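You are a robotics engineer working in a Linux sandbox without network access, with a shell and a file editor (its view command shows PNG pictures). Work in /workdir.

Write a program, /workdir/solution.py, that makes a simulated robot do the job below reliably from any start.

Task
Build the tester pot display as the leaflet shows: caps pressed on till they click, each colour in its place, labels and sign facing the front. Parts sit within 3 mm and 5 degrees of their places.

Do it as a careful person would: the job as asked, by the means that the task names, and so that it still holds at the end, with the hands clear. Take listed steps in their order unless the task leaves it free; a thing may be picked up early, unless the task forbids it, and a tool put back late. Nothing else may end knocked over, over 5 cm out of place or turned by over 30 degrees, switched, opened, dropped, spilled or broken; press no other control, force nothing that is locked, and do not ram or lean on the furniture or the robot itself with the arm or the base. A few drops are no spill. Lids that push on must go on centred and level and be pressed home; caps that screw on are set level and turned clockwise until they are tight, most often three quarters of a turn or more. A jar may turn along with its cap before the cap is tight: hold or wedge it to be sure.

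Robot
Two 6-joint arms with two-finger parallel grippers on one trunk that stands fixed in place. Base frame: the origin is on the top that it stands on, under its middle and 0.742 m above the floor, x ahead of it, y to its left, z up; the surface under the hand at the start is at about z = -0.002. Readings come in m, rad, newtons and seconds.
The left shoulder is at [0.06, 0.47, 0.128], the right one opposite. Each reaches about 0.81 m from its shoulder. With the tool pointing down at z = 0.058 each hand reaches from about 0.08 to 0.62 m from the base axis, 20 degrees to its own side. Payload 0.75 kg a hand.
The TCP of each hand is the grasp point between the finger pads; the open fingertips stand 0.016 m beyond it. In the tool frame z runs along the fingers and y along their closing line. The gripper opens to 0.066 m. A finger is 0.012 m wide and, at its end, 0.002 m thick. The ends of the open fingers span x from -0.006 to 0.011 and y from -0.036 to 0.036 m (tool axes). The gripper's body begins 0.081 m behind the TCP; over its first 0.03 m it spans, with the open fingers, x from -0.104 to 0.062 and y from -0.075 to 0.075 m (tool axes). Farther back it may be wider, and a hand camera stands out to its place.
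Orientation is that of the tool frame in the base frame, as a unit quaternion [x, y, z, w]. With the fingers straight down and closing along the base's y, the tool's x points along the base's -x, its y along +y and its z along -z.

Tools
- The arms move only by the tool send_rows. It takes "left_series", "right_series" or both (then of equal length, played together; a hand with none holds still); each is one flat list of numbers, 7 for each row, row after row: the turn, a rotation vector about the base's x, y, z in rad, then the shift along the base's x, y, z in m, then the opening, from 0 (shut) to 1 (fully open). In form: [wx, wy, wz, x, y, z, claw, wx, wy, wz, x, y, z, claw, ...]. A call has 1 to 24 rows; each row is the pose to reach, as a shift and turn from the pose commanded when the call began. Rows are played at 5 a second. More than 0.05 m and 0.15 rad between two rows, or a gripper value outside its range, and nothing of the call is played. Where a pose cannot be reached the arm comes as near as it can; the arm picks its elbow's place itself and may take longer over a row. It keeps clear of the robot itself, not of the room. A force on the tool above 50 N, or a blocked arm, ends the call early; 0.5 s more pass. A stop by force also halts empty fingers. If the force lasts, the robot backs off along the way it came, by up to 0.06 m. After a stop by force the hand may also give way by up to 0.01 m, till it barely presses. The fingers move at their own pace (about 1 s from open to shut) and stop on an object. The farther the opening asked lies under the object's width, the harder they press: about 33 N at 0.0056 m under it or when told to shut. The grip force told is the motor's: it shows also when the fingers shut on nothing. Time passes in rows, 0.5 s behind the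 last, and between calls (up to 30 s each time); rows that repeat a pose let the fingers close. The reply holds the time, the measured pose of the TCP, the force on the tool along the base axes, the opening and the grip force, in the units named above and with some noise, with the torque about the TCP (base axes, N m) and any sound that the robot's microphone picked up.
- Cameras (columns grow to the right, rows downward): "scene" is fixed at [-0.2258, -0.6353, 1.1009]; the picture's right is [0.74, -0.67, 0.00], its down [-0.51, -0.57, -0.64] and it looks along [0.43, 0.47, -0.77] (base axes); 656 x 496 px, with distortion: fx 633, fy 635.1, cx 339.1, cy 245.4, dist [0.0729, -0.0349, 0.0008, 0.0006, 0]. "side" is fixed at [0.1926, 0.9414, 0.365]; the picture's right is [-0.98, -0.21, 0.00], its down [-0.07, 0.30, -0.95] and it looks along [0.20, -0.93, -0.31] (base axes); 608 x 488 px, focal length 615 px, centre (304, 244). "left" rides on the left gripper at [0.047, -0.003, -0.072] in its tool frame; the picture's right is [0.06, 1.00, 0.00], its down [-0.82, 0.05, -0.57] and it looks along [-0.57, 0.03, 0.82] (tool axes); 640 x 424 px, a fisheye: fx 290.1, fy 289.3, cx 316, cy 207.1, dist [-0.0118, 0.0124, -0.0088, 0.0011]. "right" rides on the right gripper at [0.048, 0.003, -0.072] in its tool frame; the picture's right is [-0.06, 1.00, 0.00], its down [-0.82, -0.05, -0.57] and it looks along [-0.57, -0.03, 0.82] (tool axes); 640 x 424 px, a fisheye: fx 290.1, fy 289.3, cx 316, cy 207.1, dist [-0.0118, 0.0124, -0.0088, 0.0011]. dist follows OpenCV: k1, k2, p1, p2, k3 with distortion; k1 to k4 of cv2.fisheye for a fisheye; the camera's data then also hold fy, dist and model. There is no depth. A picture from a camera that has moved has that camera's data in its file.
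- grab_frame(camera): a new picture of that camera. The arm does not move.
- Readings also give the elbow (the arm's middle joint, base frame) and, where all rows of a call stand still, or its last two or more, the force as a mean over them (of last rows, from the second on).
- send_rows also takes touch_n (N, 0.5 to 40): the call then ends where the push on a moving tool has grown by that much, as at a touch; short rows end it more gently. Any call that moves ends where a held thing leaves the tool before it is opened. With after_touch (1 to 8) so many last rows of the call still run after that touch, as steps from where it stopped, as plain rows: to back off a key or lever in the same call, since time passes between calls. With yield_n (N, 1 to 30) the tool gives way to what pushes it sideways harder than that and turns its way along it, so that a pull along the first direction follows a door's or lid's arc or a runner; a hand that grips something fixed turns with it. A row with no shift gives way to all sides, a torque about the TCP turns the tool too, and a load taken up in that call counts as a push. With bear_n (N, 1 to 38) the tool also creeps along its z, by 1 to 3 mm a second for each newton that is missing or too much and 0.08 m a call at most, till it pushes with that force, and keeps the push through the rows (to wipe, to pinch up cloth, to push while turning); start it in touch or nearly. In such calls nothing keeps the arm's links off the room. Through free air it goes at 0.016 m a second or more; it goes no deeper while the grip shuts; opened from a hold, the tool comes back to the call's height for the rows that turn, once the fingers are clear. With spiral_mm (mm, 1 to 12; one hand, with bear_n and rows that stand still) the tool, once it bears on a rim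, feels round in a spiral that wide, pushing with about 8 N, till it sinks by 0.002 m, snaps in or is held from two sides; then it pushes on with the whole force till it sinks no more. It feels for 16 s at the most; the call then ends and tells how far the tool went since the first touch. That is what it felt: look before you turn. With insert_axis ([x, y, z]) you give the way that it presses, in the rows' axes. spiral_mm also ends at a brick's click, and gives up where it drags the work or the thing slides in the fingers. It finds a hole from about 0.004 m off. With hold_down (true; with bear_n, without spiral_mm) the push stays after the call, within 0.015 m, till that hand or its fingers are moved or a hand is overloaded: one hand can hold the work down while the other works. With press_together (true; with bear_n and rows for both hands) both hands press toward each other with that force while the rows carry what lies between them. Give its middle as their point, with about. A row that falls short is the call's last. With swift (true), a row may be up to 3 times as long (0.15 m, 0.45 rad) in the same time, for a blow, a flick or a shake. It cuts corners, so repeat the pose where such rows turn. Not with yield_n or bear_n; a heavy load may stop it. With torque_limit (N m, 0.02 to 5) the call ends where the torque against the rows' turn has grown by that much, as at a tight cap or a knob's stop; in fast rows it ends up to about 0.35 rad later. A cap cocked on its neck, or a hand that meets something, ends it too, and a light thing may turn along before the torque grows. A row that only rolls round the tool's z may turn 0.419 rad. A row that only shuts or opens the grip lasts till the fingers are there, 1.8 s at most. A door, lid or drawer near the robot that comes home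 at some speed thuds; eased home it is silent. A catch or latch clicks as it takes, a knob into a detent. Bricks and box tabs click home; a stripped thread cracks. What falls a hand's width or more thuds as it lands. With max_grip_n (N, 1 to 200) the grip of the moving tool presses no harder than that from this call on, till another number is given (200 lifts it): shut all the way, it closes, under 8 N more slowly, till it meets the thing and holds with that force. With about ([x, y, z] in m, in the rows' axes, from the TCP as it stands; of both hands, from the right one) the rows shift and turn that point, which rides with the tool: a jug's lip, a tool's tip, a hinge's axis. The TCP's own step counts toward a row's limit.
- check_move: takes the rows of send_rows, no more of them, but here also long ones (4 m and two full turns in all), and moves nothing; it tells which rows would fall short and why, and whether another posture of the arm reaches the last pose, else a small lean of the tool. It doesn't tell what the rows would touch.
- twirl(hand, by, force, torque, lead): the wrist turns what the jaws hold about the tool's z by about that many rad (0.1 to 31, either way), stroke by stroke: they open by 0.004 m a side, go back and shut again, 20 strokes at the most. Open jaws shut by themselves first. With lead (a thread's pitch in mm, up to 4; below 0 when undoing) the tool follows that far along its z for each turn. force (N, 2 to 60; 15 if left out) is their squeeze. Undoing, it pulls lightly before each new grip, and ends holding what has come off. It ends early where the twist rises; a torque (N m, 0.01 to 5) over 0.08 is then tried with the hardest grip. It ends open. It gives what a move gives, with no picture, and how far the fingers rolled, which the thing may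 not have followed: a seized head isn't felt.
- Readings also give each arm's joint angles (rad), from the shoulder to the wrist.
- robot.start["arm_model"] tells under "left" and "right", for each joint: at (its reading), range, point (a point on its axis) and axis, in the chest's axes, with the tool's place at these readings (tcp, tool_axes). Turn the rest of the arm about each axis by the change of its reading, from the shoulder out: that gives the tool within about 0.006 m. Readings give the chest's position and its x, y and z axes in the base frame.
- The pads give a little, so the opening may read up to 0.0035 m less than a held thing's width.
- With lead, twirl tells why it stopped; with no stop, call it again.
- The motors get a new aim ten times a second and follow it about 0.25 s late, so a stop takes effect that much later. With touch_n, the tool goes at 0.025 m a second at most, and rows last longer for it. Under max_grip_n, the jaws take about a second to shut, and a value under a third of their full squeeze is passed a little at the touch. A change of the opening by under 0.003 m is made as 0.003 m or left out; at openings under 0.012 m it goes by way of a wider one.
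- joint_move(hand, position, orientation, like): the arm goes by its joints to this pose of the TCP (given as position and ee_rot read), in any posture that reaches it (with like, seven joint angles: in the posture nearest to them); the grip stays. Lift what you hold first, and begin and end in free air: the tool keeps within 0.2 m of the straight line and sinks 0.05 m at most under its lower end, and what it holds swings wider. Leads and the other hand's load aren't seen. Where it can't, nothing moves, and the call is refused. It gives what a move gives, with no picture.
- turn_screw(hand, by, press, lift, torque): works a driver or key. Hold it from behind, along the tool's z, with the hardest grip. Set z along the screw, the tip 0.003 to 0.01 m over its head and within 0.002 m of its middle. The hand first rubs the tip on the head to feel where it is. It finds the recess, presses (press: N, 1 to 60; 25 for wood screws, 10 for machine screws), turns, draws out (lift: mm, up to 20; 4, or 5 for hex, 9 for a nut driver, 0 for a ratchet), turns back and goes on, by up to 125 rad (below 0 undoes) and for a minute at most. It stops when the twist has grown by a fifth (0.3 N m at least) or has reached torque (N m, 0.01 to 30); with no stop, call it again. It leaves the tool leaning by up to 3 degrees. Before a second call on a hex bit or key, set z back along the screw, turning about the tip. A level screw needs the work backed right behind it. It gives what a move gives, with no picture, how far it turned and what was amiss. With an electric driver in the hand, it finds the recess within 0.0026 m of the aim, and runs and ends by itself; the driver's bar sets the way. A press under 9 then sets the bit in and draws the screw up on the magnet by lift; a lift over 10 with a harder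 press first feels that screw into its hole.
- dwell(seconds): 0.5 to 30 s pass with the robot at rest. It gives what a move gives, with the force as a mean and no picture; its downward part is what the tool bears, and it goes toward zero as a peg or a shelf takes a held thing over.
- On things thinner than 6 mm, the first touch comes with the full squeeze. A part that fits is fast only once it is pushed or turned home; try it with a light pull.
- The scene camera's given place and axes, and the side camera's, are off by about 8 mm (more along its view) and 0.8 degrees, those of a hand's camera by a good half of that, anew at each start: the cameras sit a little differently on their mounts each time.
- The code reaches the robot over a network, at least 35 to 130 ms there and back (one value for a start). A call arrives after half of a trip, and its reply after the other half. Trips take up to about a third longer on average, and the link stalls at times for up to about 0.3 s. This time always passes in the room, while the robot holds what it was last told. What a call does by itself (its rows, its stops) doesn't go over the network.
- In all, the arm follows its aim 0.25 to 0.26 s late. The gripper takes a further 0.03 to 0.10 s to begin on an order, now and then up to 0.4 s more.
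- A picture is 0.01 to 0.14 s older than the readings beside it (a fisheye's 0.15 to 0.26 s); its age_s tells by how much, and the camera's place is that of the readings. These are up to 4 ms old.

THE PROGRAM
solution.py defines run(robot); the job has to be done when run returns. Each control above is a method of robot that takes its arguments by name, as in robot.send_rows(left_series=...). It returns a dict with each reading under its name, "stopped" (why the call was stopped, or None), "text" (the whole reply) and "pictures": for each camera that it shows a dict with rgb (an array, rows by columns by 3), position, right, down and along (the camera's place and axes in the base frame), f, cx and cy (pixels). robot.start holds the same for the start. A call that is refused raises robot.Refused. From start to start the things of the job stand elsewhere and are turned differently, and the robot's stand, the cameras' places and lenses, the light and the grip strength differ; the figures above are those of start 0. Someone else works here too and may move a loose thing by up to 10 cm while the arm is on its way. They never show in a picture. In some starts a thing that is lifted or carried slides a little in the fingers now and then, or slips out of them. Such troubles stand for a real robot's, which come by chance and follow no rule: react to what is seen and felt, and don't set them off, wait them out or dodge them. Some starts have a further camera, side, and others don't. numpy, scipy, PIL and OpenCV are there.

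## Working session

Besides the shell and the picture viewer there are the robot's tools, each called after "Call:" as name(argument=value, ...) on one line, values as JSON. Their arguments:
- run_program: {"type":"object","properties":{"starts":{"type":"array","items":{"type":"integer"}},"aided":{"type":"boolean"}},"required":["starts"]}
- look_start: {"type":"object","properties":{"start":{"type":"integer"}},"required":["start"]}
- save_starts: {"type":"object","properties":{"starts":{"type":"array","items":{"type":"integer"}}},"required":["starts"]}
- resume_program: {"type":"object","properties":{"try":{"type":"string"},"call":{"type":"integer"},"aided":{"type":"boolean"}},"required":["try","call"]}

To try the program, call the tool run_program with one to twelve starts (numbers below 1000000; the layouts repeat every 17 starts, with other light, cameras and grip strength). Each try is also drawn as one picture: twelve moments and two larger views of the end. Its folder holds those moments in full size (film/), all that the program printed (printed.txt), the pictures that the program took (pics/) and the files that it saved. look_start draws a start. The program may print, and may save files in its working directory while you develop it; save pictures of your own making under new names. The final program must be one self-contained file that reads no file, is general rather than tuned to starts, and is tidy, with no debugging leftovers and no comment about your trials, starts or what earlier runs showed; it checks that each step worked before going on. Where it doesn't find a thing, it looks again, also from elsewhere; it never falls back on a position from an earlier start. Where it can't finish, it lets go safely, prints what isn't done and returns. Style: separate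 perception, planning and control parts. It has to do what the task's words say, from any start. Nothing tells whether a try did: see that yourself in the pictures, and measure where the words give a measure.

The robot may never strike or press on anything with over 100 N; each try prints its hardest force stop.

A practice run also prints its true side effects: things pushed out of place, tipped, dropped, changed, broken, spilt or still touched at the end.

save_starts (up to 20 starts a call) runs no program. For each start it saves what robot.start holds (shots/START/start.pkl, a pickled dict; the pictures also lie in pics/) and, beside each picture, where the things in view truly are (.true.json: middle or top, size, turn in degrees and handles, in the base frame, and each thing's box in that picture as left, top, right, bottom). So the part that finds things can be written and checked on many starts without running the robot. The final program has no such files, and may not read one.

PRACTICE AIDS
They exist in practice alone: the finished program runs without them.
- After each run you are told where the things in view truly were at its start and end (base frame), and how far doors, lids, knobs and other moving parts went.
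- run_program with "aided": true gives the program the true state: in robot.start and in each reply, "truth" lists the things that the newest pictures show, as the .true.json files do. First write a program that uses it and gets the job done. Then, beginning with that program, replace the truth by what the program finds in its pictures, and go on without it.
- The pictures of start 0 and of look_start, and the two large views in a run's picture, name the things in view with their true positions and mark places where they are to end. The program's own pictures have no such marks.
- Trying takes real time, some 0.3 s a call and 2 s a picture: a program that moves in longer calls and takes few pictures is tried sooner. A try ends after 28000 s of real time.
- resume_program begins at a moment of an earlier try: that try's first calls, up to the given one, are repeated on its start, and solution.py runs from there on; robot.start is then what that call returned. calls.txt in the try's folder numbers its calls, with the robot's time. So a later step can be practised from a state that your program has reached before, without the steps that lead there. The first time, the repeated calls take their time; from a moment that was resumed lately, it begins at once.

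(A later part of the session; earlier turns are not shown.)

```bash
cd /workdir && cat src/45_scene.py src/48_leaflet.py src/50_grips.py
```

```text
# ======================================================================================
# Perception: what is where
# ======================================================================================

@dataclass(eq=False)
class Thing:
    kind: Kind
    pose: np.ndarray
    name: str
    faced: bool = False
    held: bool = False
    seat: np.ndarray = None

    @property
    def shape(self):
        return LABELLED_POT if self.faced else self.kind.shape

    @property
    def solids(self):
        return self.kind.shape.solids.at(self.pose)

    @property
    def middle(self):
        return carry(self.pose, self.kind.middle)

    @property
    def upright(self):
        return lean(self.pose) < 6 * DEG


def read_label(pot, views, others):
    """The turn about its axis that takes a pot's front to the middle of its label, if that shows clearly."""
    angles = np.arange(120) * 3 * DEG
    out = np.c_[np.sin(angles), -np.cos(angles), 0 * angles]
    label, weight = np.zeros(len(angles)), np.zeros(len(angles))
    tint = unit(np.add(CREAM, 0.1)) - unit(np.add(PAINTS[pot.name], 0.1))
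    for view in views:
        lid = carry(pot.pose, 21.8 * MM * out + 44 * MM * UP)
        facing = (unit(view.eye - lid) * (out @ pot.pose[:3, :3].T)).sum(1)
        trust = np.clip(facing - 0.25, 0, 0.4) * view.shows(lid, others) / np.linalg.norm(view.eye - pot.middle)
        paint = unit(view.colours(lid) + 0.1)
        for height in (13 * MM, 19 * MM, 27 * MM, 32 * MM):
            ring = carry(pot.pose, POT_RADIUS * out + height * UP)
            share = (unit(view.colours(ring) + 0.1) - paint) @ tint / (tint @ tint)
            seen = trust * view.shows(ring, others)
            label, weight = label + seen * np.clip(4 * share - 1.8, -1, 1), weight + seen
    window = np.where(np.abs(wrap(angles[:, None] - angles)) < LABEL_ANGLE, 1, -1)
    scores = window @ (label / (weight + 0.5))
    best = scores.argmax()
    rival = scores[np.abs(wrap(angles - angles[best])) > 14 * DEG].max()
    DBG.append((pot.name, scores[best], scores[best] - rival))  #dev
    return angles[best] if scores[best] - rival > 3 else None


class Scene:
    """The things on the table, as far as the pictures have shown them."""

    STOCK = {POT: 9, SHELVES["long shelf"]: 1, SHELVES["short shelf"]: 1, ARCH: 1, SIGN: 1, CAP: 2,
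             POSTS["long post"]: 2, POSTS["short post"]: 2}
    RAISED = {ARCH: 8 * MM, SIGN: 5 * MM, POSTS["long post"]: 5 * MM}
    STANDS = {ARCH: box([-0.105, -0.025, -8 * MM], [0.105, 0.025, 0]),
              SIGN: box([-0.087, -0.02, -5 * MM], [0.087, 0.02, 0]) + box([-0.087, -0.01, 0], [0.087, 0.01, 13 * MM])}
    STANDING, LEANING = freedom(10, 10, 1.5, 0.5, 0.5, 10), freedom(10, 10, 1, 3, 3, 10)
    SETTLED, LYING = freedom(10, 10, 0.4, 0.3, 0.3, 10), freedom(10, 10, 8, 12, 12, 10)
    CELL = 20 * MM

    def __init__(self):
        self.table = 0.0
        self.base = None
        self.things = []
        self.fixtures = robot_solids(self.table)
        self.clutter = Solids()
        self.bare_spots = np.zeros((0, 2))

    def of(self, kind):
        return [thing for thing in self.things if thing.kind is kind]

    def solids(self, *without):
        return sum((thing.solids for thing in self.things if not thing.held and thing not in without), self.fixtures)

    def missing(self):
        return [kind for kind, count in self.STOCK.items() if len(self.of(kind)) < count]

    # ---- the first look round

    def set_base(self, pose):
        self.table, self.base = pose[2, 3], Thing(BASE, pose, "base", seat=np.eye(4))
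        self.things.append(self.base)

    def take_stock(self, views, any_way=False):
        """Find what is still missing: as it is laid out or, failing that, lying any way."""
        if not self.of(LEAFLET):
            self.fence_in(self.find(LEAFLET, 1, views))
        self.find(CUP, 3, views)
        for kind in self.missing():
            if kind is POSTS["long post"] and not self.of(RACK):
                self.find_rack(views)
            for thing in self.find(kind, self.STOCK[kind], views, any_way):
                if kind in self.STANDS and thing.pose[2, 3] > self.table + 2.5 * MM and thing.upright:
                    self.fixtures += self.STANDS[kind].at(thing.pose)
        self.name_pots(views)

    def fence_in(self, leaflets):
        """The wall behind the leaflet, and the leaflets of the next work places, which stand in line with it."""
        for leaflet in leaflets:
            ground = shift(*leaflet.pose[:3, 3]) @ turn(2, heading(leaflet.pose))
            self.fixtures += box([-1.5, 0.185, -0.02], [1.5, 0.5, 1]).at(ground)
            for side in (-1, 1):
                self.fixtures += LEAFLET.shape.solids.at(leaflet.pose @ shift(0.74 * side))

    def rests(self, kind, any_way):
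        if not any_way:
            return [shift(z=self.table + self.RAISED.get(kind, 0)) @ kind.rests[0]]
        return [shift(z=self.table + level) @ rest for rest in kind.rests for level in (0, 12 * MM)]

    def find(self, kind, count, views, any_way=False):
        """Add things of a kind until the scene has that many of them."""
        found, wanted = [], count - len(self.of(kind))
        if wanted > 0:
            poses, scores = search(kind, self.rests(kind, any_way), views, WORKSPACE, self.solids())
            leeway = self.LYING if any_way else self.STANDING
            for score, fit in best_fits(kind, poses, scores, views, self.solids(), leeway, wanted + 4):
                if score > kind.sure and len(found) < wanted and not overlaps(kind, fit.pose, self.solids()):
                    found.append(Thing(kind, fit.pose, kind.name))
                    self.things.append(found[-1])
        return found

    def find_rack(self, views):
        """The rack lies round the foot of a long post; the posts then stand in its holes."""
        post, others = POSTS["long post"], self.solids()
        poses, scores = search(post, self.rests(post, False), views, WORKSPACE, others)
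        feet = [fit.pose[:2, 3] for _, fit in best_fits(post, poses, scores, views, others, self.STANDING, 5)]
        ways = np.concatenate([turn(2, np.arange(120) * 3 * DEG) @ shift(x) for x in RACK_HOLES[2:]])
        poses = np.array([shift(*foot, self.table) @ ways for foot in feet]).reshape(-1, 4, 4)
        fits = best_fits(RACK, poses, edge_scores(RACK.shape, poses, views, 2.5), views, others, self.STANDING, 3)
        if fits and fits[0][0] > RACK.sure:
            self.things.append(Thing(RACK, fits[0][1].pose, RACK.name))
            poses = fits[0][1].pose @ shift(RACK_HOLES, 0, self.RAISED[post])
            fits = best_fits(post, poses, np.ones(len(poses)), views, self.solids(), self.STANDING, len(poses))
            self.things += [Thing(post, fit.pose, post.name) for score, fit in fits[:2] if score > 0.85 * post.sure]

    def name_pots(self, views):
        pots = self.of(POT)
        lids = np.array([carry(pot.pose, [0, 0, 48 * MM]) for pot in pots]).reshape(-1, 3)
        agreement = colour_agreement(lids, views, list(PAINTS.values()))
        for row, column in zip(*linear_sum_assignment(-np.log(agreement + 1e-3))):
            pots[row].name = list(PAINTS)[column]
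            self.face(pots[row], views_of(POT, pots[row].pose, views, most=12))

    def map_table(self, views):
        """Note where the table is bare, and where things that are no part of the job lie on it."""
        spots, size = WORKSPACE.spots(self.CELL / 2)
        points = np.c_[spots, np.full(len(spots), self.table)]
        wood = np.median(np.concatenate([view.colours(points[view.shows(points)]) for view in views[::3]]), 0)
        agreement = colour_agreement(points, views, [wood]).reshape(size)
        unexplained = self.solids().distance(points + 10 * MM * UP).reshape(size) > 22 * MM
        covered = cv2.morphologyEx(np.uint8((agreement < 0.22) & unexplained), cv2.MORPH_OPEN, np.ones((2, 2)))
        spots, half = spots.reshape(*size, 2), self.CELL / 4
        for row, column in zip(*np.nonzero(np.diff(covered[::2], axis=1, prepend=0) == 1)):
            first, length = spots[2 * row, column], np.argmin(np.r_[covered[2 * row, column:], 0])
            self.clutter += box([*(first - [2 * half, half]), self.table],
                                [*(first + [2 * half, (2 * length - 1) * half]), self.table + 30 * MM])
        self.bare_spots = spots[::2, ::2][cv2.erode(np.float32(agreement), np.ones((5, 5)))[::2, ::2] > 0.45]

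    # ---- keeping track

    def face(self, pot, views):
        """Turn a pot's frame to its label, if the pictures show where that is."""
        others = self.solids(pot)
        angle = read_label(pot, views, others)
        if angle is not None:
            fit = fit_pose(LABELLED_POT, pot.pose @ turn(2, angle), views, freedom(1, 1, 1, 0.5, 0.5, 4), others, (4, 2))
            pot.pose, pot.faced = fit.pose, True
        return angle is not None

    def resight(self, thing, views, span=12 * MM):
        """Fit a resting thing anew near its known pose; gives the fit, and how surely it shows the thing."""
        kind, others, frame = thing.kind, self.solids(thing), level_frame(thing.kind, thing.pose)
        swing = 0 if kind.period == 0 and thing.upright else 6 * DEG
        x, y, yaw = grid((span, 2 * MM), (span, 2 * MM), (swing, 1.5 * DEG))
        trials = frame @ shift(x, y) @ turn(2, yaw) @ invert(frame) @ thing.pose
        pose = trials[edge_scores(kind.shape, trials, views, 3).argmax()]
        leeway = self.SETTLED if thing.upright and kind is not SIGN else self.LEANING
        fit = fit_pose(kind.shape, pose, views, leeway, others, frame=level_frame(kind, pose))
        return fit, credit(kind, fit, views, others)

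    @property
    def seated(self):
        return [thing for thing in self.things if thing.seat is not None]

    def sight_display(self, views, near, load=Solids()):
        """Fit the base, with the parts that stand firm on it, above all near one of its points."""
        shape, firm = Shape(), [thing for thing in self.seated if thing.kind is not POT]
        for thing in firm:
            shape.add_shape(thing.kind.shape, thing.seat)
        return fit_pose(shape, self.base.pose, views, freedom(1.5, 1.5, 1, 0.3, 0.3, 0.7), self.solids(*firm) + load,
                        reaches=(12, 6, 3, 2), frame=self.base.pose @ shift(*near))

    def move_display(self, pose):
        level = shift(*pose[:2, 3], self.table) @ turn(2, heading(pose))
        for thing in self.seated:
            thing.pose = level @ thing.seat


def sight_held(thing, hold, view, leeway, search=False):
    """Fit a thing in the fingers, starting from a known hold (the tool's pose in the thing's frame)."""
    pose, pads = view.tool @ invert(hold), view.tool @ shift(*PADS)
    if search:
        x, z, swing = grid((10 * MM, 2 * MM), (10 * MM, 2 * MM), (16 * DEG, 2 * DEG))
        trials = pads @ shift(x, 0, z) @ turn(1, swing) @ invert(pads) @ pose
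        pose = trials[edge_scores(thing.kind.shape, trials, [view], 3, samples=80).argmax()]
    return fit_pose(thing.kind.shape, pose, [view], leeway, frame=pads, reaches=(8, 4, 2), wobble=Eye.STEADY / 2)


# ======================================================================================
# The leaflet's steps
# ======================================================================================

SOCKET_DEPTH, RECESS_DEPTH, SLOT_DEPTH = 16 * MM, 6 * MM, 10 * MM


@dataclass(eq=False)
class Step:
    """A part's seat on the base, the part that carries it, and how far it goes in."""
    name: str
    kind: Kind
    seat: np.ndarray
    support: str
    depth: float

    @property
    def feet(self):
        """The points of the part that first meet its seat."""
        half = {SHELVES["long shelf"]: SHORT_SOCKET[0], SIGN: SIGN_SIZE[0] / 2}.get(self.kind, LONG_SOCKET[0])
        return np.zeros((1, 3)) if self.kind.period == 0 else np.array([[-half, 0, 0], [half, 0, 0]])


def leaflet_steps():
    def pots(names, y, z, support):
        return [Step(name, POT, shift(x, y, z - RECESS_DEPTH), support, RECESS_DEPTH)
                for name, x in zip(names, row_of(len(names)))]

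    def pair(kind, socket, z, support, depth):
        return [Step(kind.name, kind, shift(side * socket[0], socket[1], z), support, depth) for side in (-1, 1)]

    def single(kind, y, z, support, depth):
        return [Step(kind.name, kind, shift(0, y, z), support, depth)]

    names, foot = list(PAINTS), BASE_SIZE[2] - SOCKET_DEPTH
    low, high = (foot + post[0] + SHELF_THICKNESS for post in (SHORT_POST, LONG_POST))
    short_peg, long_peg = (post[1] - post[0] for post in (SHORT_POST, LONG_POST))
    return (pots(names[:4], FRONT_ROW, BASE_SIZE[2], "base")
            + pair(POSTS["short post"], SHORT_SOCKET, foot, "base", SOCKET_DEPTH)
            + single(SHELVES["long shelf"], SHORT_SOCKET[1], low - SHELF_THICKNESS, "base", short_peg)
            + pair(CAP, SHORT_SOCKET, low, "long shelf", short_peg - SHELF_THICKNESS)
            + pots(names[4:7], SHORT_SOCKET[1], low, "long shelf")
            + pair(POSTS["long post"], LONG_SOCKET, foot, "base", SOCKET_DEPTH)
            + single(SHELVES["short shelf"], LONG_SOCKET[1], high - SHELF_THICKNESS, "base", long_peg)
            + pots(names[7:], LONG_SOCKET[1], high, "short shelf")
            + single(ARCH, LONG_SOCKET[1], high, "short shelf", long_peg - SHELF_THICKNESS)
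            + single(SIGN, LONG_SOCKET[1], high + ARCH_HEIGHT - SLOT_DEPTH, "arch", SLOT_DEPTH))


# ======================================================================================
# Planning: the hand's room and the ways to hold each kind of thing
# ======================================================================================

def finger_points(gap):
    """Points on the edges of both fingers, in the tool frame."""
    depth = np.array([16.4, 10, 3, -5, -14, -24, -35])
    back = 14 - depth
    inner, outer = np.maximum(0.1 * back + 0.2, 0), np.maximum(2.7 + 0.44 * back, 2)
    near, far = 8.9 + 0.2 * back, -2.2 - 0.36 * back
    points = np.vstack([np.c_[x, y, depth] for x in (near, far) for y in (inner, outer)]
                       + [np.c_[(near + far) / 2, outer, depth]]) * MM + [0, gap / 2, 0]
    return np.r_[points, points * [1, -1, 1]]


def hand_balls(gap):
    """Centres and radii of balls that cover the rest of the hand, in the tool frame."""
    half = gap / 2 / MM
    pairs = [(14, half + 19, -52, 17), (-12, half + 19, -50, 15), (-20, half + 22, -70, 17), (8, half + 26, -74, 16),
             (-12, 58, -98, 19), (12, 58, -98, 19), (0, 24, -101, 21), (-92, 11, -103, 19), (-66, 11, -103, 20),
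             (-84, 8, -130, 21), (0, 28, -135, 28), (48, 6, -86, 16)]
    balls = np.array([(x, side * y, z, radius) for x, y, z, radius in pairs for side in (-1, 1)]
                     + [(0, 0, -101, 21), (-36, 0, -112, 26), (28, 0, -108, 22), (0, 0, -170, 34)]) * MM
    return balls[:, :3], balls[:, 3]


class Grips:
    """Tool poses in a thing's frame. Each row holds the poses that its symmetry makes alike."""

    def __init__(self, width, spots, tilts, turns, alike, slants=(0,)):
        self.width = width
        self.symmetries = turn(2, np.arange(alike) * 2 * np.pi / alike)
        holds, costs = [], []
        for (x, z, cost), tilt, way, slant in itertools.product(spots, tilts, range(turns), slants):
            holds.append(shift(x * MM, 0, z * MM) @ turn(2, way * 2 * np.pi / turns / alike) @ turn(1, -tilt * DEG)
                         @ turn(0, slant * DEG) @ DOWNWARD @ shift(*-PADS))
            costs.append(cost + (tilt / 70) ** 2 + abs(slant) * 0.6)
        self.holds, self.costs = self.symmetries @ np.array(holds)[:, None], np.array(costs)

    @property
    def open_gap(self):
        return min(self.width + 18 * MM, FULL_GAP)

    @property
    def release_gap(self):
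        return min(self.width + 10 * MM, FULL_GAP)


def both_ways(*values):
    return sorted({sign * value for value in values for sign in (-1, 1)})


def along(*spots):
    return [(sign * x, z, cost) for x, z, cost in spots for sign in ((-1, 1) if x else (1,))]


STEEP, FLAT = both_ways(0, 10, 20, 30, 42, 55), both_ways(70, 90, 110, 135)
GRIPS = {
    POT: Grips(42 * MM, [(0, 45, 0)], STEEP + FLAT, turns=30, alike=1),
    CAP: Grips(2 * CAP_RADIUS, [(0, 12.5, 0)], STEEP + FLAT, turns=1, alike=30),
    ARCH: Grips(ARCH_WIDTH, along((0, 74, 0), (25, 74, 0.8), (50, 74, 2.5)), STEEP + [-70, 70], turns=1, alike=2),
    SIGN: Grips(SIGN_SIZE[1], along((0, 57, 0), (30, 57, 0.5), (60, 57, 1.5)), STEEP + both_ways(70, 90), turns=2,
                alike=1, slants=both_ways(0, 4, 8)),
    **{kind: Grips(SHELF_WIDTH, along((0, 11, 0), (20, 11, 1.2)), STEEP, turns=1, alike=2) for kind in SHELVES.values()},
    **{POSTS[name]: Grips(2 * POST_RADIUS, [(0, shoulder / MM - 8, 0), (0, shoulder / MM - 18, 0.2)], STEEP + FLAT,
                          turns=1, alike=30)
       for name, (shoulder, _) in (("short post", SHORT_POST), ("long post", LONG_POST))},
}
```

```bash
cd /workdir && cat src/55_planner.py dev/hooks.py
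```

```text
# ======================================================================================
# Planning: grasps, staging places, viewpoints and paths
# ======================================================================================

@dataclass
class Transfer:
    """Pick a thing with one arm and take it to its goal, to a staging place, or to the other hand."""
    side: str
    hold: np.ndarray
    cost: float
    stage: np.ndarray = None
    other_hold: np.ndarray = None


class Planner:
    BACK_OFF, RISE = 50 * MM, 35 * MM

    def __init__(self, scene, arms):
        self.scene, self.arms = scene, arms
        self.random = np.random.default_rng(0)

    def obstacles(self, side, *without):
        other = self.arms["right" if side == "left" else "left"]
        solids = self.scene.solids(*without) + self.scene.clutter
        return solids + arm_solids(other.linkage, other.joints if other.held else other.home)

    # ---- how good a posture is

    def strain(self, side, tools):
        """Joint angles for tool poses, and a cost that grows toward the arm's limits."""
        linkage = self.arms[side].linkage
        joints = linkage.solve(tools)
        room = np.minimum(joints - linkage.LOWEST, linkage.HIGHEST - joints)
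        cost = (np.maximum(1 - room / [0.3, 0.3, 0.45, 0.3, 0.3, 0.3], 0) ** 2).sum(-1) + (joints[..., 3] / 2.2) ** 2
        return joints, np.where(linkage.allows(joints), cost, np.inf)

    def clearance(self, side, joints, gap, obstacles, load=None):
        """Least distance of the arm, with any load's points, from the obstacles, the table and itself."""
        linkage = self.arms[side].linkage
        upper, fore, tools = linkage.frames(joints)
        centres, radii = hand_balls(gap)
        fingers, hand = carry(tools, finger_points(gap)), carry(tools, centres)
        forearm = carry(fore, np.linspace(0, linkage.FOREARM, 8)[:, None] * UP)
        upper_arm = carry(upper, np.linspace(0.05, 0.3, 6)[:, None] * UP)
        bodies = [(fingers, 0.0), (hand, radii), (forearm, 33 * MM)]
        bodies += [] if load is None else [(carry(tools, load), 0.0)]
        room = [obstacles.clearances(*body) for body in bodies]
        room += [(points[..., 2] - radius).min(1) - self.scene.table + (4 * MM if points is fingers else 0)
                 for points, radius in bodies]
        wide = centres[:, 0] < -0.05
        for link, body, radius in ((forearm[:, :6], hand[:, wide], 36 * MM), (upper_arm, hand, 55 * MM)):
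            room.append(np.linalg.norm(link[:, None] - body[:, :, None], axis=-1).min((1, 2)) - radius)
        return np.min(room, 0)

    def hold_costs(self, side, thing, tools, gap, least=2.5 * MM):
        """Cost of each tool pose for taking or leaving a thing: with the way in, and the way up."""
        shape, tools = tools.shape[:-2], tools.reshape(-1, 4, 4)
        obstacles = self.obstacles(side, thing)
        ways = [tools, tools @ shift(z=-self.BACK_OFF / 2), shift(z=self.RISE) @ tools, tools @ shift(z=-self.BACK_OFF)]
        postures = [self.strain(side, way) for way in ways]
        costs = np.max([cost for _, cost in postures], 0) + (np.arccos(-tools[:, 2, 2].clip(-1, 1)) / (75 * DEG)) ** 2
        room = np.full(len(tools), np.inf)
        for joints, _ in postures:
            live = np.flatnonzero(np.isfinite(costs) & (room > least))
            room[live] = np.minimum(room[live], self.clearance(side, joints[live], gap, obstacles))
        costs += 2 * np.maximum(1 - room / (12 * MM), 0) ** 2
        return np.where(room > least, costs, np.inf).reshape(shape)

    # ---- getting a thing from where it is to where it belongs

    def grip_costs(self, side, thing, pose, gap, rows=None):
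        grips = GRIPS[thing.kind]
        holds = grips.holds if rows is None else grips.holds[rows]
        return self.hold_costs(side, thing, pose @ holds, gap)

    def transfer(self, thing, goal, shunned=()):
        """The best next pick for a thing; `shunned` lists (side, tool pose) of picks that have failed."""
        grips, starts, ends = GRIPS[thing.kind], {}, {}
        for side in self.arms:
            starts[side] = self.grip_costs(side, thing, thing.pose, grips.open_gap) + grips.costs[:, None]
            for tool in (tool for failed_side, tool in shunned if failed_side == side):
                starts[side] += 3.0 * (np.abs(thing.pose @ grips.holds - tool).max((-1, -2)) < 0.3)
            ends[side] = self.grip_costs(side, thing, goal, grips.release_gap).min(1)
        plans = [self.choose(side, grips, starts[side] + ends[side][:, None]) for side in self.arms]
        if min(plan.cost for plan in plans) > 4:
            ends = {side: costs + grips.costs for side, costs in ends.items()}
            plans += self.hand_overs(thing, starts, ends) if thing.kind in (SIGN, ARCH) else []
            plans += self.stagings(thing, starts, ends) if thing.kind not in (SIGN, ARCH) else []
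        plan = min(plans, key=lambda each: each.cost)
        if not np.isfinite(plan.cost):
            raise Setback(f"no way was found to take the {thing.name} to its place")
        return plan

    @staticmethod
    def choose(side, grips, costs):
        return Transfer(side, grips.holds.reshape(-1, 4, 4)[costs.argmin()], costs.min())

    @staticmethod
    def best_rows(costs, count=24):
        return np.argsort(costs)[:min(count, np.isfinite(costs).sum())]

    def free_places(self, thing, count=10):
        """Upright poses on the bare table, with room round them, as near as may be to both arms."""
        kind, spots = thing.kind, self.scene.bare_spots
        points = np.c_[spots, np.full(len(spots), self.scene.table + 12 * MM)]
        obstacles = self.scene.solids(thing) + self.scene.clutter
        room = obstacles.distance(points)
        far = np.array([np.linalg.norm(spots - arm.linkage.shoulder[:2], axis=1) for arm in self.arms.values()])
        unwanted = np.maximum(far.max(0), 0.52) + np.maximum(0.3 - far.min(0), 0) - 2 * np.minimum(room, 0.07)
        unwanted[room < 35 * MM] = np.inf
        yaws = np.arange(0, 2 * np.pi / len(GRIPS[kind].symmetries), 2 * np.pi / 15 if kind is POT else 15 * DEG)
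        places = []
        while len(places) < count and np.isfinite(unwanted.min(initial=np.inf)):
            spot = spots[unwanted.argmin()]
            unwanted[np.linalg.norm(spots - spot, axis=1) < 45 * MM] = np.inf
            poses = shift(*spot, self.scene.table) @ turn(2, yaws)
            poses = poses[obstacles.clearances(carry(poses, kind.skin), 0.0) > 12 * MM]
            places += [poses] if len(poses) else []
        return np.concatenate(places) if places else np.zeros((0, 4, 4))

    def stagings(self, thing, starts, ends):
        """Picks that stand a thing on the table, where another grip or the other arm takes it on."""
        grips, places = GRIPS[thing.kind], self.free_places(thing)
        first, second = {}, np.full(len(places), 12.0 if not thing.upright else np.inf)
        for side in self.arms:
            rows = self.best_rows(starts[side].min(1))
            first[side] = rows, (self.grip_costs(side, thing, places[:, None, None], grips.release_gap, rows).min(2)
                                 + starts[side].min(1)[rows])
            rows = self.best_rows(ends[side])
            onward = self.grip_costs(side, thing, places[:, None, None], grips.open_gap, rows).min(2) + ends[side][rows]
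            second = np.minimum(second, onward.min(1, initial=np.inf))
        plans = []
        for side, (rows, costs) in first.items():
            costs = costs + second[:, None]
            if costs.size:
                place, row = np.unravel_index(costs.argmin(), costs.shape)
                hold = grips.holds[rows[row], starts[side][rows[row]].argmin()]
                plans.append(Transfer(side, hold, 2.5 + 0.7 * costs.min(), places[place]))
        return plans

    def hand_overs(self, thing, starts, ends):
        """Picks that bring a thing to where the other hand can take it in the air."""
        grips, plans = GRIPS[thing.kind], []
        x, y, z, yaw = (axis.ravel() for axis in np.meshgrid((0.2, 0.3), (-0.15, 0, 0.15), (0.2, 0.26), np.arange(12) * 30 * DEG))
        places = shift(x, y, z) @ turn(2, yaw)
        places = places[self.scene.solids(thing).clearances(carry(places, thing.kind.skin), 0.0) > 25 * MM]
        centres, radii = hand_balls(grips.open_gap)
        points = np.r_[centres, finger_points(grips.open_gap)[::3]]
        radii = np.r_[radii, np.full(len(points) - len(radii), 4 * MM)]
        for giver, taker in itertools.permutations(self.arms):
            start, end = starts[giver].ravel(), np.repeat(ends[taker], len(grips.symmetries))
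            given, taken = self.best_rows(start, 60), self.best_rows(end, 60)
            holds = grips.holds.reshape(-1, 4, 4)
            if not len(given) or not len(taken):
                continue
            clouds = carry(holds[taken], points)
            apart = np.array([(np.linalg.norm(cloud[:, None] - clouds[:, None], axis=-1) - radii - radii[:, None]).min((1, 2))
                              for cloud in carry(holds[given], points)])
            giving, taking = (self.hold_costs(side, thing, places[:, None] @ holds[rows], grips.open_gap) + costs[rows]
                              for side, rows, costs in ((giver, given, start), (taker, taken, end)))
            costs = giving[:, :, None] + taking[:, None] + np.where(apart > 12 * MM, 15 * MM / np.abs(apart), np.inf)
            place, first, second = np.unravel_index(costs.argmin(), costs.shape)
            plans.append(Transfer(giver, holds[given[first]], 3 + 0.7 * costs.min(), places[place], holds[taken[second]]))
        return plans

    def placing(self, side, thing, hold, goal):
        """Of the poses that look like the goal, the one that this hold reaches best."""
        grips = GRIPS[thing.kind]
        goals = goal @ grips.symmetries
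        costs = self.hold_costs(side, thing, goals @ hold, grips.release_gap, least=-MM)
        swing = np.abs(self.arms[side].linkage.solve(goals @ hold) - self.arms[side].joints).max(1)
        if not np.isfinite(costs.min()):
            raise Setback(f"the {thing.name} cannot be set down from this hold")
        return goals[(costs + 0.1 * swing).argmin()]

    # ---- looking

    def viewpoint(self, points, distance, normals=None, earlier=(), sides=None, without=()):
        """An arm and a posture from which its camera sees most of some points, from a new direction."""
        target, options = points.mean(0), []
        way, tilt, reach = (axis.ravel() for axis in np.meshgrid(np.arange(24) * 15, (0, 18, 36, 52), (1, 1.3, 1.7)))
        hiding = self.scene.solids(*without)
        for side in sides or [side for side, arm in self.arms.items() if not arm.held]:
            arm = self.arms[side]
            sight = arm.eye.mount[:3, 3] + distance * reach[:, None] * [-np.sin(17 * DEG), 0, np.cos(17 * DEG)]
            tools = shift(*target) @ turn(2, way * DEG) @ turn(1, -tilt * DEG) @ DOWNWARD @ shift(*-sight.T)
            joints, costs = self.strain(side, tools)
            costs += 1.5 * (reach - 1) + ((tilt - 22) / 45) ** 2 + 0.15 * np.abs(joints - arm.joints).max(1)
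            costs += 0.6 * arm.parked
            eyes = (tools @ arm.eye.mount)[:, :3, 3]
            for view in earlier:
                costs += 3 * np.maximum(unit(eyes - target) @ unit(view.eye - target) - 0.6, 0) / 0.4
            live = self.best_rows(costs, 70)
            for index in live[self.clearance(side, joints[live], FULL_GAP, self.obstacles(side)) > 18 * MM]:
                seen = ~hiding.hide(eyes[index], points) * 1.0
                if normals is not None:
                    seen *= np.clip(2 * (unit(eyes[index] - points) * normals).sum(1) - 0.2, 0, 1)
                options.append((costs[index] + 5 * (1 - seen.mean()), side, joints[index]))
        if not options:
            raise Setback("no camera can be brought near that place")
        return min(options, key=lambda option: option[0])[1:]

    # ---- moving

    def raised(self, side, joints, height):
        linkage = self.arms[side].linkage
        lifted = linkage.solve(shift(z=height) @ linkage.tool(joints))
        return lifted if linkage.allows(lifted) else joints + np.array([0, -2.5, 1, 0, 0.5, 0]) * height

    def path(self, side, goal, gap, load=None, without=()):
        """Postures to go through, in straight lines of the joints, from where an arm is to a goal."""
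        arm, obstacles = self.arms[side], self.obstacles(side, *without)
        start, heights = arm.joints, (0, 0.04, 0.09, 0.15, 0.22)
        ends = self.clearance(side, np.array([start, goal]), gap, obstacles, load)
        routes = [[self.raised(side, end, height) for end, height in ((start, first), (goal, second)) if height]
                  for first, second in itertools.product(heights, heights)]
        for count in range(150):
            first, second = (self.raised(side, end, self.random.choice(heights)) for end in (start, goal))
            middle = first + self.random.random(6) * (second - first) + self.random.normal([0, -0.3, 0, 0, 0, 0], 0.35)
            routes.append([first, middle, second])
        routes = [np.array([start, *vias, goal]) for vias in routes if all(arm.linkage.allows(via) for via in vias)]
        weights = np.array([1, 1, 1, 0.5, 0.5, 0.4])
        for route in sorted(routes, key=lambda each: (np.abs(np.diff(each, axis=0) * weights).max(1) + 0.3).sum()):
            joints = np.vstack([np.linspace(a, b, int(np.abs((b - a) * weights).max() / 0.025) + 2)
                                for a, b in zip(route, route[1:])])
            steps = np.abs(np.diff(joints, axis=0) * weights).max(1) * 0.4
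            run = np.r_[0, np.cumsum(steps)]
            margin = np.min([ends[0] - 2 * MM + 0.12 * run, ends[1] - 2 * MM + 0.12 * (run[-1] - run)], 0).clip(None, 0.022)
            if all((self.clearance(side, joints[part], gap, obstacles, load) >= margin[part]).all()
                   for part in (slice(0, None, 5), slice(None))):
                return [via for before, via in zip(route, route[1:]) if np.abs(via - before).max() > 1e-3]
        raise Setback(f"no clear way was found for the {side} arm")
"""exec'd at the end of the dev build: tracing, snapshots, resume"""
import pickle as _pk, time as _time, io as _io, os as _os
np.set_printoptions(linewidth=220,suppress=True,precision=1,floatmode='fixed')
DBG=[]; UNITS=freedom(1,1,1,1,1,1); _S=dict(n=0,truth=None,clock=0,job=None,looks=[],log=None,T=None)
def _fmt(a):
    if isinstance(a,np.ndarray): return '['+' '.join('%.1f'%x for x in a.ravel())+']'
    if isinstance(a,tuple): return '('+' '.join('%.2f'%x if isinstance(x,(float,np.floating)) else str(x) for x in a)+')'
    return str(a)
def TRACE(*a,thing=None):
    if _S['log'] is None: _S['log']=open('trace.txt','w',buffering=1)
    _S['log'].write('%d %.0fs '%(_S['n'],_S['clock'])+' '.join(map(_fmt,a))+'\n')
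_KINDS={k.name:k for k in [BASE,POT,CAP,ARCH,SIGN,RACK,CUP,LEAFLET,*POSTS.values(),*SHELVES.values()]}
class _P(_pk.Pickler):
    def persistent_id(s,o):
        if isinstance(o,Kind): return ('kind',o.name)
        if isinstance(o,type) and globals().get(o.__name__) is o: return ('class',o.__name__)
        if isinstance(o,_Proxy): return ('robot',0)
        if isinstance(o,Lens): return ('lens',[s for s,a in _S['job'].arms.items() if a.eye.lens is o][0])
        if isinstance(o,np.ndarray) and o.size>100000: return ('big',0)
def _load(f,robot=None,lenses=None):
    class U(_pk.Unpickler):
        def persistent_load(s,p): return _KINDS[p[1]] if p[0]=='kind' else globals()[p[1]] if p[0]=='class' else robot if p[0]=='robot' else lenses[p[1]] if p[0]=='lens' else None
    job=U(open(f,'rb')).load()
    for a in job.arms.values():
        a.__dict__.setdefault('drift',np.zeros(6)); a.__dict__.setdefault('anchored',True)
        a.eye.masks={}; a.eye.disc=np.uint8(a.eye.lens.rays[...,2]>np.cos(Lens.FIELD))*255
    return job
def SNAPSHOT(job,tag='step'):
    _os.makedirs('snap',exist_ok=True)
    with open('snap/%s%04d.pkl'%(tag,_S['n']),'wb') as f: _P(f).dump(job)
    if tag=='step': TRACE('snapshot cpu %.0f'%_time.process_time())
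def RESTORE(job):
    if RESUME:
        f='/workdir/runs/%s/snap/step%04d.pkl'%RESUME
        job=_load(f if _os.path.exists(f) else f.replace('/step','/look'),job.arms['left'].robot,{s:a.eye.lens for s,a in job.arms.items()}); _S['n']=RESUME[1]
        fresh=leaflet_steps(); job.done={fresh[job.steps.index(k)]:v for k,v in job.done.items()}; job.steps=fresh
    _S['job']=job; return job
class _Proxy:
    def __init__(s,r):
        s._r=r; s.start=dict(r.start); s.Refused=r.Refused
        if RESUME:
            import json
            f='/workdir/runs/%s/lenses.pkl'%RESUME[0]
            P=_pk.load(open(f,'rb')) if _os.path.exists(f) else _pk.load(open('/workdir/shots/%s/start.pkl'%RESUME[0].split('start')[1],'rb'))['pictures']
            s.start['pictures']={h:dict(P[h],rgb=np.zeros((424,640,3),np.uint8)) for h in('left','right')}
        _pk.dump({h:{k:v for k,v in s.start['pictures'][h].items() if k!='rgb'} for h in('left','right')},open('lenses.pkl','wb'))
    def __getattr__(s,k):
        def f(**a):
            _S['n']+=1; r=getattr(s._r,k)(**a); _S['clock']=r.get('clock',_S['clock'])
            extra=[l for l in r['text'].split('\n') if l.strip() and not l.startswith(('left_','right_','chest','clock','left joints allow','right joints allow'))]
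            if extra and (k!='grab_frame' or _S.get('verbose')): TRACE('    >',k,' | '.join(extra)[:300])
            if _S.get('verbose'): print(_S['n'],k,sorted(set(r)-_S.setdefault('keys',set()))); _S['keys']|=set(r)
            if k=='grab_frame':
                if r.get('truth'): _S['looks'].append((_S['n'],r['truth']))
                if _S['job'].scene.base is not None: SNAPSHOT(_S['job'],'look')
            else:
                _S['last']=r
            return r
        return f
_run=run
def run(robot):
    try: _run(_Proxy(robot))
    finally:
        _pk.dump((robot.start.get('truth'),_S['looks']),open('truth.pkl','wb')); print('cpu %.0f'%_time.process_time())
```

```bash
cd /workdir && cat src/10_geometry.py src/25_kit.py src/27_kinds.py
```

```text
"""Build the tester pot display with two arms and their hand cameras.

The file has five parts: geometry, the shapes of the kit, perception, planning and control.
Lengths are in metres, angles in radians, and a pose is a 4 x 4 matrix in the robot's base frame.
"""
import itertools
from dataclasses import dataclass, field, replace

import cv2
import numpy as np
from scipy.optimize import least_squares, linear_sum_assignment
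from scipy.spatial.transform import Rotation

MM = 0.001
DEG = np.pi / 180


class Setback(Exception):
    """A step did not work out; the caller may look again and try another way."""


# ======================================================================================
# Geometry
# ======================================================================================

def shift(x=0.0, y=0.0, z=0.0):
    x, y, z = np.broadcast_arrays(x, y, z)
    pose = np.tile(np.eye(4), x.shape + (1, 1))
    pose[..., 0, 3], pose[..., 1, 3], pose[..., 2, 3] = x, y, z
    return pose


def turn(axis, angle):
    """Rotation about the x (0), y (1) or z (2) axis; the angle may be an array."""
    angle = np.asarray(angle, float)
    i, j = (axis + 1) % 3, (axis + 2) % 3
    pose = np.tile(np.eye(4), angle.shape + (1, 1))
    pose[..., i, i] = pose[..., j, j] = np.cos(angle)
    pose[..., j, i] = np.sin(angle)
    pose[..., i, j] = -pose[..., j, i]
    return pose


def make_pose(rotation, position):
    pose = np.eye(4)
    pose[:3, :3], pose[:3, 3] = rotation, position
    return pose


def from_twist(twist):
    """Pose from a shift and a rotation vector."""
    return make_pose(cv2.Rodrigues(np.asarray(twist[3:], float))[0], twist[:3])


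def to_twist(pose):
    return np.r_[pose[:3, 3], Rotation.from_matrix(pose[:3, :3]).as_rotvec()]


def invert(pose):
    return np.linalg.inv(pose)


def carry(pose, points):
    """Points of a frame in its parent frame; several poses give several sets of points."""
    points = np.asarray(points)
    if pose.ndim == 2:
        return points @ pose[:3, :3].T + pose[:3, 3]
    return points @ np.swapaxes(pose[..., :3, :3], -1, -2) + pose[..., None, :3, 3]


def unit(vectors):
    return vectors / (np.linalg.norm(vectors, axis=-1, keepdims=True) + 1e-12)


def wrap(angle, period=2 * np.pi):
    return (angle + period / 2) % period - period / 2


def heading(pose):
    return np.arctan2(pose[..., 1, 0], pose[..., 0, 0])


def lean(pose):
    """Angle between the pose's z axis and its parent's."""
    return np.arccos(np.clip(pose[..., 2, 2], -1, 1))


def blend(start, end, count):
    """Poses along the straight way from start (left out) to end."""
    step = to_twist(invert(start) @ end)
    return np.array([start @ from_twist(step * share) for share in np.arange(1, count + 1) / count])


class Linkage:
    """Kinematics of one arm: waist, shoulder, elbow, forearm roll, wrist pitch, wrist roll."""

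    UPPER = np.array([0.05964, 0.0, 0.3])
    FOREARM = 0.3
    HAND = 0.1997
    LOWEST = np.array([-2.95, -1.75, 0.42, -2.95, 0.22, -2.95])
    HIGHEST = np.array([2.95, 1.15, 2.95, 2.95, 2.05, 2.95])

    def __init__(self, side, stand_error=np.zeros(5)):
        self.sign = 1 if side == "left" else -1
        self.root = shift(0.06, 0.47 * self.sign, 0.128) @ from_twist(np.r_[stand_error, 0])
        self.shoulder = self.root[:3, 3]

    def frames(self, joints):
        """Frames of the upper arm, the forearm and the tool; joints may be an array of postures."""
        q = np.moveaxis(np.asarray(joints, float), -1, 0)
        upper = self.root @ turn(2, -self.sign * q[0]) @ turn(1, q[1])
        fore = upper @ shift(*self.UPPER) @ turn(1, q[2])
        wrist = fore @ shift(z=self.FOREARM) @ turn(2, -self.sign * q[3]) @ turn(1, q[4])
        return upper, fore, wrist @ turn(2, -self.sign * q[5]) @ shift(z=self.HAND)

    def tool(self, joints):
        return self.frames(joints)[2]

    def solve(self, tool):
        """Elbow-up joint angles for tool poses; a pose out of reach gets the stretched arm."""
        tool = invert(self.root) @ tool
        wrist = tool[..., :3, 3] - self.HAND * tool[..., :3, 2]
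        out, up = np.hypot(wrist[..., 0], wrist[..., 1]), wrist[..., 2]
        upper, kink = np.linalg.norm(self.UPPER), np.arctan2(self.UPPER[0], self.UPPER[2])
        cosine = (out ** 2 + up ** 2 - upper ** 2 - self.FOREARM ** 2) / (2 * upper * self.FOREARM)
        bend = np.arccos(np.clip(cosine, -1, 1))
        waist = np.arctan2(wrist[..., 1], wrist[..., 0])
        pitch = np.arctan2(out, up) - kink - np.arctan2(self.FOREARM * np.sin(bend),
                                                        upper + self.FOREARM * np.cos(bend))
        rest = turn(1, -pitch - bend - kink) @ turn(2, -waist) @ tool
        return np.stack([-self.sign * waist, pitch, bend + kink,
                         -self.sign * np.arctan2(rest[..., 1, 2], rest[..., 0, 2]), lean(rest),
                         -self.sign * np.arctan2(rest[..., 2, 1], -rest[..., 2, 0])], -1)

    def allows(self, joints):
        return ((joints >= self.LOWEST) & (joints <= self.HIGHEST)).all(-1)

    def jacobian(self, joints, point=(0, 0, 0)):
        """Shift of a point of the tool, and turn of the tool, for each joint's motion."""
        tools = self.tool(joints + np.vstack([np.zeros(6), 1e-5 * np.eye(6)])) @ shift(*point)
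        turns = Rotation.from_matrix(tools[1:, :3, :3] @ tools[0, :3, :3].T).as_rotvec()
        return np.hstack([tools[1:, :3, 3] - tools[0, :3, 3], turns]).T / 1e-5

    def weight_torques(self, joints):
        """Torque that the weight of the links puts on each joint."""
        upper, fore, tool = self.frames(joints + np.vstack([np.zeros(6), 1e-5 * np.eye(6)]))
        elbow, wrist = fore[:, 2, 3], tool[:, 2, 3] - self.HAND * tool[:, 2, 2]
        energy = 9.81 * (0.4 * elbow + 0.375 * (elbow + wrist) + 0.6 * (wrist + 0.08 * tool[:, 2, 2]))
        return (energy[0] - energy[1:]) / 1e-5


# ======================================================================================
# The kit and the hand (each thing's frame lies in the middle of its underside; -y is its front)
# ======================================================================================

BASE_SIZE = (270 * MM, 186 * MM, 26 * MM)
RECESS_RADIUS, SOCKET_RADIUS = 22.1 * MM, 10.35 * MM
PITCH, FRONT_ROW = 64 * MM, -61 * MM
SHORT_SOCKET, LONG_SOCKET = (105 * MM, 3 * MM), (73 * MM, 67 * MM)
POT_RADIUS, POT_HEIGHT = 20.3 * MM, 52 * MM
LABEL_ANGLE, LABEL_HEIGHTS = 65 * DEG, (9 * MM, 36 * MM)
POST_RADIUS, PEG_RADIUS = 10 * MM, 5 * MM
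SHORT_POST, LONG_POST = (56 * MM, 77 * MM), (106 * MM, 132 * MM)
CAP_RADIUS, CAP_HEIGHT = 9.45 * MM, 19 * MM
SHELF_WIDTH, SHELF_THICKNESS = 54 * MM, 10 * MM
ARCH_WIDTH, ARCH_HEIGHT = 18.8 * MM, 80 * MM
SIGN_SIZE, SWATCHES = (152 * MM, 4 * MM, 70 * MM), np.arange(-4, 5) * 15.2 * MM
RACK_HEIGHT, RACK_HOLES = 21 * MM, np.array([-90, -30, 30, 90]) * MM


def row_of(count):
    return (np.arange(count) - (count - 1) / 2) * PITCH


def base_shape():
    shape = Shape(tone=-1, spacing=5 * MM)
    length, width, height = BASE_SIZE
    shape.add_box(length, width, 0, height, foot=False)
    for x in row_of(4):
        shape.circle(RECESS_RADIUS, height, x, FRONT_ROW, sunk=True)
    for (x, y), sign in itertools.product((SHORT_SOCKET, LONG_SOCKET), (-1, 1)):
        shape.circle(SOCKET_RADIUS, height, sign * x, y, sunk=True)
    return shape


def pot_shape(with_label=False):
    shape = Shape(spacing=3 * MM)
    shape.add_drum(POT_RADIUS, 0, 38 * MM, rims=())
    shape.add_drum(21 * MM, 38 * MM, POT_HEIGHT - MM, rims=())
    shape.circle(20.6 * MM, POT_HEIGHT)
    shape.circle(POT_RADIUS - 0.2 * MM, 1.8 * MM, face=-1)
    if with_label:
        for side in (-1, 1):
            out = np.array([side * np.sin(LABEL_ANGLE), -np.cos(LABEL_ANGLE), 0])
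            shape.line(*(POT_RADIUS * out + z * UP for z in LABEL_HEIGHTS), out, out)
    return shape


def post_shape(shoulder, height):
    shape = Shape(spacing=3 * MM)
    shape.add_drum(POST_RADIUS, 0, shoulder, rims=(1,))
    shape.circle(POST_RADIUS - 0.2 * MM, 1.5 * MM, face=-1)
    shape.add_drum(PEG_RADIUS, shoulder, height - 1.5 * MM, rims=())
    shape.circle(3.6 * MM, height)
    shape.solids += drum(3.6 * MM, shoulder, height)
    return shape


def cap_shape():
    shape = Shape(tone=-1, spacing=2 * MM)
    shape.add_drum(CAP_RADIUS, 0, 16 * MM)
    shape.circle(6 * MM, CAP_HEIGHT)
    shape.solids += drum(6 * MM, 0, CAP_HEIGHT)
    return shape


def shelf_shape(recesses, hole):
    shape = Shape(tone=1, spacing=5 * MM)
    shape.add_box(2 * hole + 32 * MM, SHELF_WIDTH, 0, SHELF_THICKNESS)
    for x in row_of(recesses):
        shape.circle(RECESS_RADIUS, SHELF_THICKNESS, x, sunk=True)
    for x in (-hole, hole):
        shape.circle(5.5 * MM, SHELF_THICKNESS, x, sunk=True)
    return shape


def arch_shape():
    shape = Shape(tone=-1, spacing=4 * MM)
    shape.add_box(169 * MM, ARCH_WIDTH, 63.3 * MM, ARCH_HEIGHT)
    for side in (-1, 1):
        shape.add_drum(9.1 * MM, 0, 63.3 * MM, side * LONG_SOCKET[0], rims=(-1,))
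        ends = [(x, side * 2.6 * MM, ARCH_HEIGHT) for x in (-77 * MM, 77 * MM)]
        shape.line(*ends, UP, UP, darker=(0, -side, 0))
    return shape


def sign_shape():
    shape, front = Shape(spacing=5 * MM), (0, -1, 0)
    length, thickness, height = SIGN_SIZE
    shape.add_box(length, thickness, 0, height)
    for x, side in itertools.product(SWATCHES, (-1, 1)):
        low, high = ((x + side * 6.8 * MM, -thickness / 2, z) for z in (17.5 * MM, 34.5 * MM))
        shape.line(low, high, front, front)
    for z in (17.5 * MM, 34.5 * MM):
        shape.line((SWATCHES[0], -thickness / 2, z), (SWATCHES[-1], -thickness / 2, z), front, front)
    return shape


def rack_shape():
    shape = Shape(spacing=5 * MM)
    shape.add_box(236 * MM, 50 * MM, 0, RACK_HEIGHT)
    for x in RACK_HOLES:
        shape.circle(11.6 * MM, RACK_HEIGHT, x, sunk=True)
    return shape


def cup_shape():
    shape = Shape(spacing=4 * MM)
    shape.add_drum(25 * MM, 0, 75 * MM)
    shape.circle(21.6 * MM, 75 * MM, sunk=True)
    return shape


def leaflet_shape():
    shape = Shape(tone=1, spacing=10 * MM)
    shape.add_box(420 * MM, 4 * MM, 0, 301 * MM)
    shape.solids += box([-0.21, 0, 0], [0.21, 0.06, 0.28]) + box([-0.21, 0, 0], [0.21, 0.12, 0.17])
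    return shape


DOWNWARD = np.diag([-1.0, 1, -1, 1])
PADS = np.array([3, 0, 8]) * MM
FULL_GAP = 66 * MM


def hand_pose(x, y, z, yaw, tilt=0.0):
    """The tool's pose with the fingers down, its camera looking toward `yaw` and raised by `tilt`."""
    return shift(x, y, z) @ turn(2, yaw) @ turn(1, -tilt) @ DOWNWARD


def finger_shape(gap):
    """The two straight edges of each finger that the hand's own camera sees against the room."""
    shape = Shape(spacing=1.5 * MM)
    toward_camera = (1, 0, 0)
    for sign in (-1, 1):
        outer = (np.array([[8.86, 2.66, 14], [17.34, 21.22, -28]]) * MM + [0, gap / 2, 0]) * [1, sign, 1]
        inner = (np.array([[-2.17, 0.22, 14], [-20.25, 5.31, -36]]) * MM + [0, gap / 2, 0]) * [1, sign, 1]
        shape.line(*outer, toward_camera, toward_camera, darker=(0, -sign, 0))
        shape.line(*inner, toward_camera, toward_camera, darker=(0, sign, 0))
    return shape


def finger_hulls(gap):
    """Corners of convex pieces that together cover the fingers, in the tool frame."""
    blade = [(8.5, 0, 16.5), (8.5, 2, 16.5), (-1.3, 0, 16.5), (-1.3, 2, 16.5), (20, 5.5, -38), (19.5, 25.5, -38),
             (-34, 8, -70), (-34, 33, -70), (10, 8, -62), (10, 33, -62)]
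    angles = np.linspace(0, 2 * np.pi, 14, endpoint=False)
    knuckle = [(14.5 + 13.5 * np.cos(a), y, -52.5 + 14.5 * np.sin(a)) for a in angles for y in (6.5, 32)]
    carriage = list(itertools.product((-34, 16), (12, 42), (-85, -58)))
    rail = list(itertools.product((-25, 20), (-40, 45), (-95, -78)))
    return [(np.array(piece) * MM + [0, gap / 2, 0]) * [1, sign, 1]
            for piece in (blade, knuckle, carriage, rail) for sign in (-1, 1)]


def arm_solids(linkage, joints, with_hand=True):
    upper, fore, tool = linkage.frames(joints)
    elbow, wrist = fore[:3, 3], carry(tool, [0, 0, -linkage.HAND])
    solids = rod(linkage.shoulder, carry(upper, [0, 0, 0.32]), 35 * MM) + rod(elbow, wrist, 42 * MM)
    if with_hand:
        solids += (box([-0.03, -0.07, -0.085], [0.03, 0.07, 0.018]) + box([-0.04, -0.08, -0.23], [0.065, 0.08, -0.06])
                   + box([-0.11, -0.03, -0.16], [0, 0.03, -0.08])).at(tool)
    return solids


def robot_solids(table):
    """The trunk and the feet of the arms."""
    solids = drum(58 * MM, table, 0.06) + drum(40 * MM, table, 1.0)
    for y in (-0.47, 0.47):
        solids += drum(108 * MM, table, 20 * MM, 0.06, y) + drum(68 * MM, table, 0.16, 0.06, y)
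    return solids


@dataclass(eq=False)
class Kind:
    """A kind of thing. Its colours, as shares of white, show at its probe points from any side.

    `period` is the turn about z after which it looks the same (0 if it is round), and `rests` are
    its poses when it rests on a level top, the upright one first.
    """
    name: str
    shape: Shape
    colours: list
    probes: np.ndarray
    period: float
    rests: list = field(default_factory=lambda: [np.eye(4)])
    stands_out: bool = True
    sure: float = 0.55

    def __post_init__(self):
        self.probes = np.array(self.probes, float).reshape(-1, 3)
        self.skin = self.shape.skin(8 * MM)
        self.height = self.shape.edges[:, 0, 2].max()
        self.middle = self.height / 2 * UP
        self.reach = np.linalg.norm(self.skin - self.middle, axis=1).max()


def lattice(xs, ys, zs):
    return np.array(list(itertools.product(xs, ys, zs))) * MM


def on_side(half_width):
    return [shift(z=half_width) @ turn(0, sign * np.pi / 2) for sign in (1, -1)]


def upside_down(height):
    return shift(z=height) @ turn(0, np.pi)


WHITE, BLACK, WOOD, CREAM = (1.0, 1.0, 1.0), (0.2, 0.2, 0.2), (0.68, 0.53, 0.35), (0.7, 0.6, 0.42)
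PAINTS = {"red": (0.89, 0.28, 0.28), "orange": (1.04, 0.6, 0.23), "yellow": (1.01, 0.95, 0.3),
          "green": (0.44, 0.79, 0.35), "teal": (0.3, 0.75, 0.78), "blue": (0.27, 0.39, 0.81),
          "purple": (0.55, 0.37, 0.73), "pink": (1.08, 0.72, 0.92), "grey": (0.5, 0.52, 0.54)}

BASE = Kind("base", base_shape(), [(0.31, 0.45, 0.41)], lattice((-125, -60, 0, 60, 125), (-85, -25, 30, 85), [26]),
            2 * np.pi)
POT = Kind("pot", pot_shape(), list(PAINTS.values()), lattice([0], [0], [47]), 0,
           [np.eye(4), on_side(21 * MM)[0], upside_down(POT_HEIGHT)])
LABELLED_POT = pot_shape(with_label=True)
POSTS = {name: Kind(name, post_shape(*size), [WOOD], lattice([0], [0], np.linspace(15, size[0] / MM - 4, 3)), 0,
                    [np.eye(4), on_side(POST_RADIUS)[0]], stands_out=False, sure=0.39)
         for name, size in (("short post", SHORT_POST), ("long post", LONG_POST))}
CAP = Kind("cap", cap_shape(), [BLACK], lattice([0], [0], [9]), 0,
           [np.eye(4), on_side(CAP_RADIUS)[0], upside_down(CAP_HEIGHT)])
SHELVES = {name: Kind(name, shelf_shape(count, hole), [WHITE],
                      lattice(np.linspace(-hole, hole, 5) / MM * 1.1, (-20, 20), [10]), np.pi,
                      [np.eye(4), upside_down(SHELF_THICKNESS)])
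           for name, count, hole in (("long shelf", 3, SHORT_SOCKET[0]), ("short shelf", 2, LONG_SOCKET[0]))}
ARCH = Kind("arch", arch_shape(), [BLACK], np.r_[lattice((-70, -25, 25, 70), [0], [72]), lattice((-73, 73), [0], [30])],
            np.pi, [np.eye(4), on_side(ARCH_WIDTH / 2)[0], upside_down(ARCH_HEIGHT)])
SIGN = Kind("sign", sign_shape(), [(0.17, 0.27, 0.22)], lattice((-60, -20, 20, 60), [0], (39, 64)),
            2 * np.pi, [np.eye(4), *on_side(SIGN_SIZE[1] / 2)], sure=0.37)
RACK = Kind("rack", rack_shape(), [(0.85, 0.72, 0.55)], lattice((-110, -60, 0, 60, 110), (-17, 17), [21]), np.pi,
            sure=0.45)
CUP = Kind("cup", cup_shape(), [(0.65, 0.17, 0.12), (0.8, 0.72, 0.1), (0.15, 0.2, 0.55)], lattice([0], [0], [30]), 0,
           sure=0.35)
LEAFLET = Kind("leaflet", leaflet_shape(), [WHITE], lattice((-195, -100, 0, 100, 195), [0], (15, 150)), 2 * np.pi,
               [shift(z=4 * MM) @ turn(0, -30 * DEG)])
```

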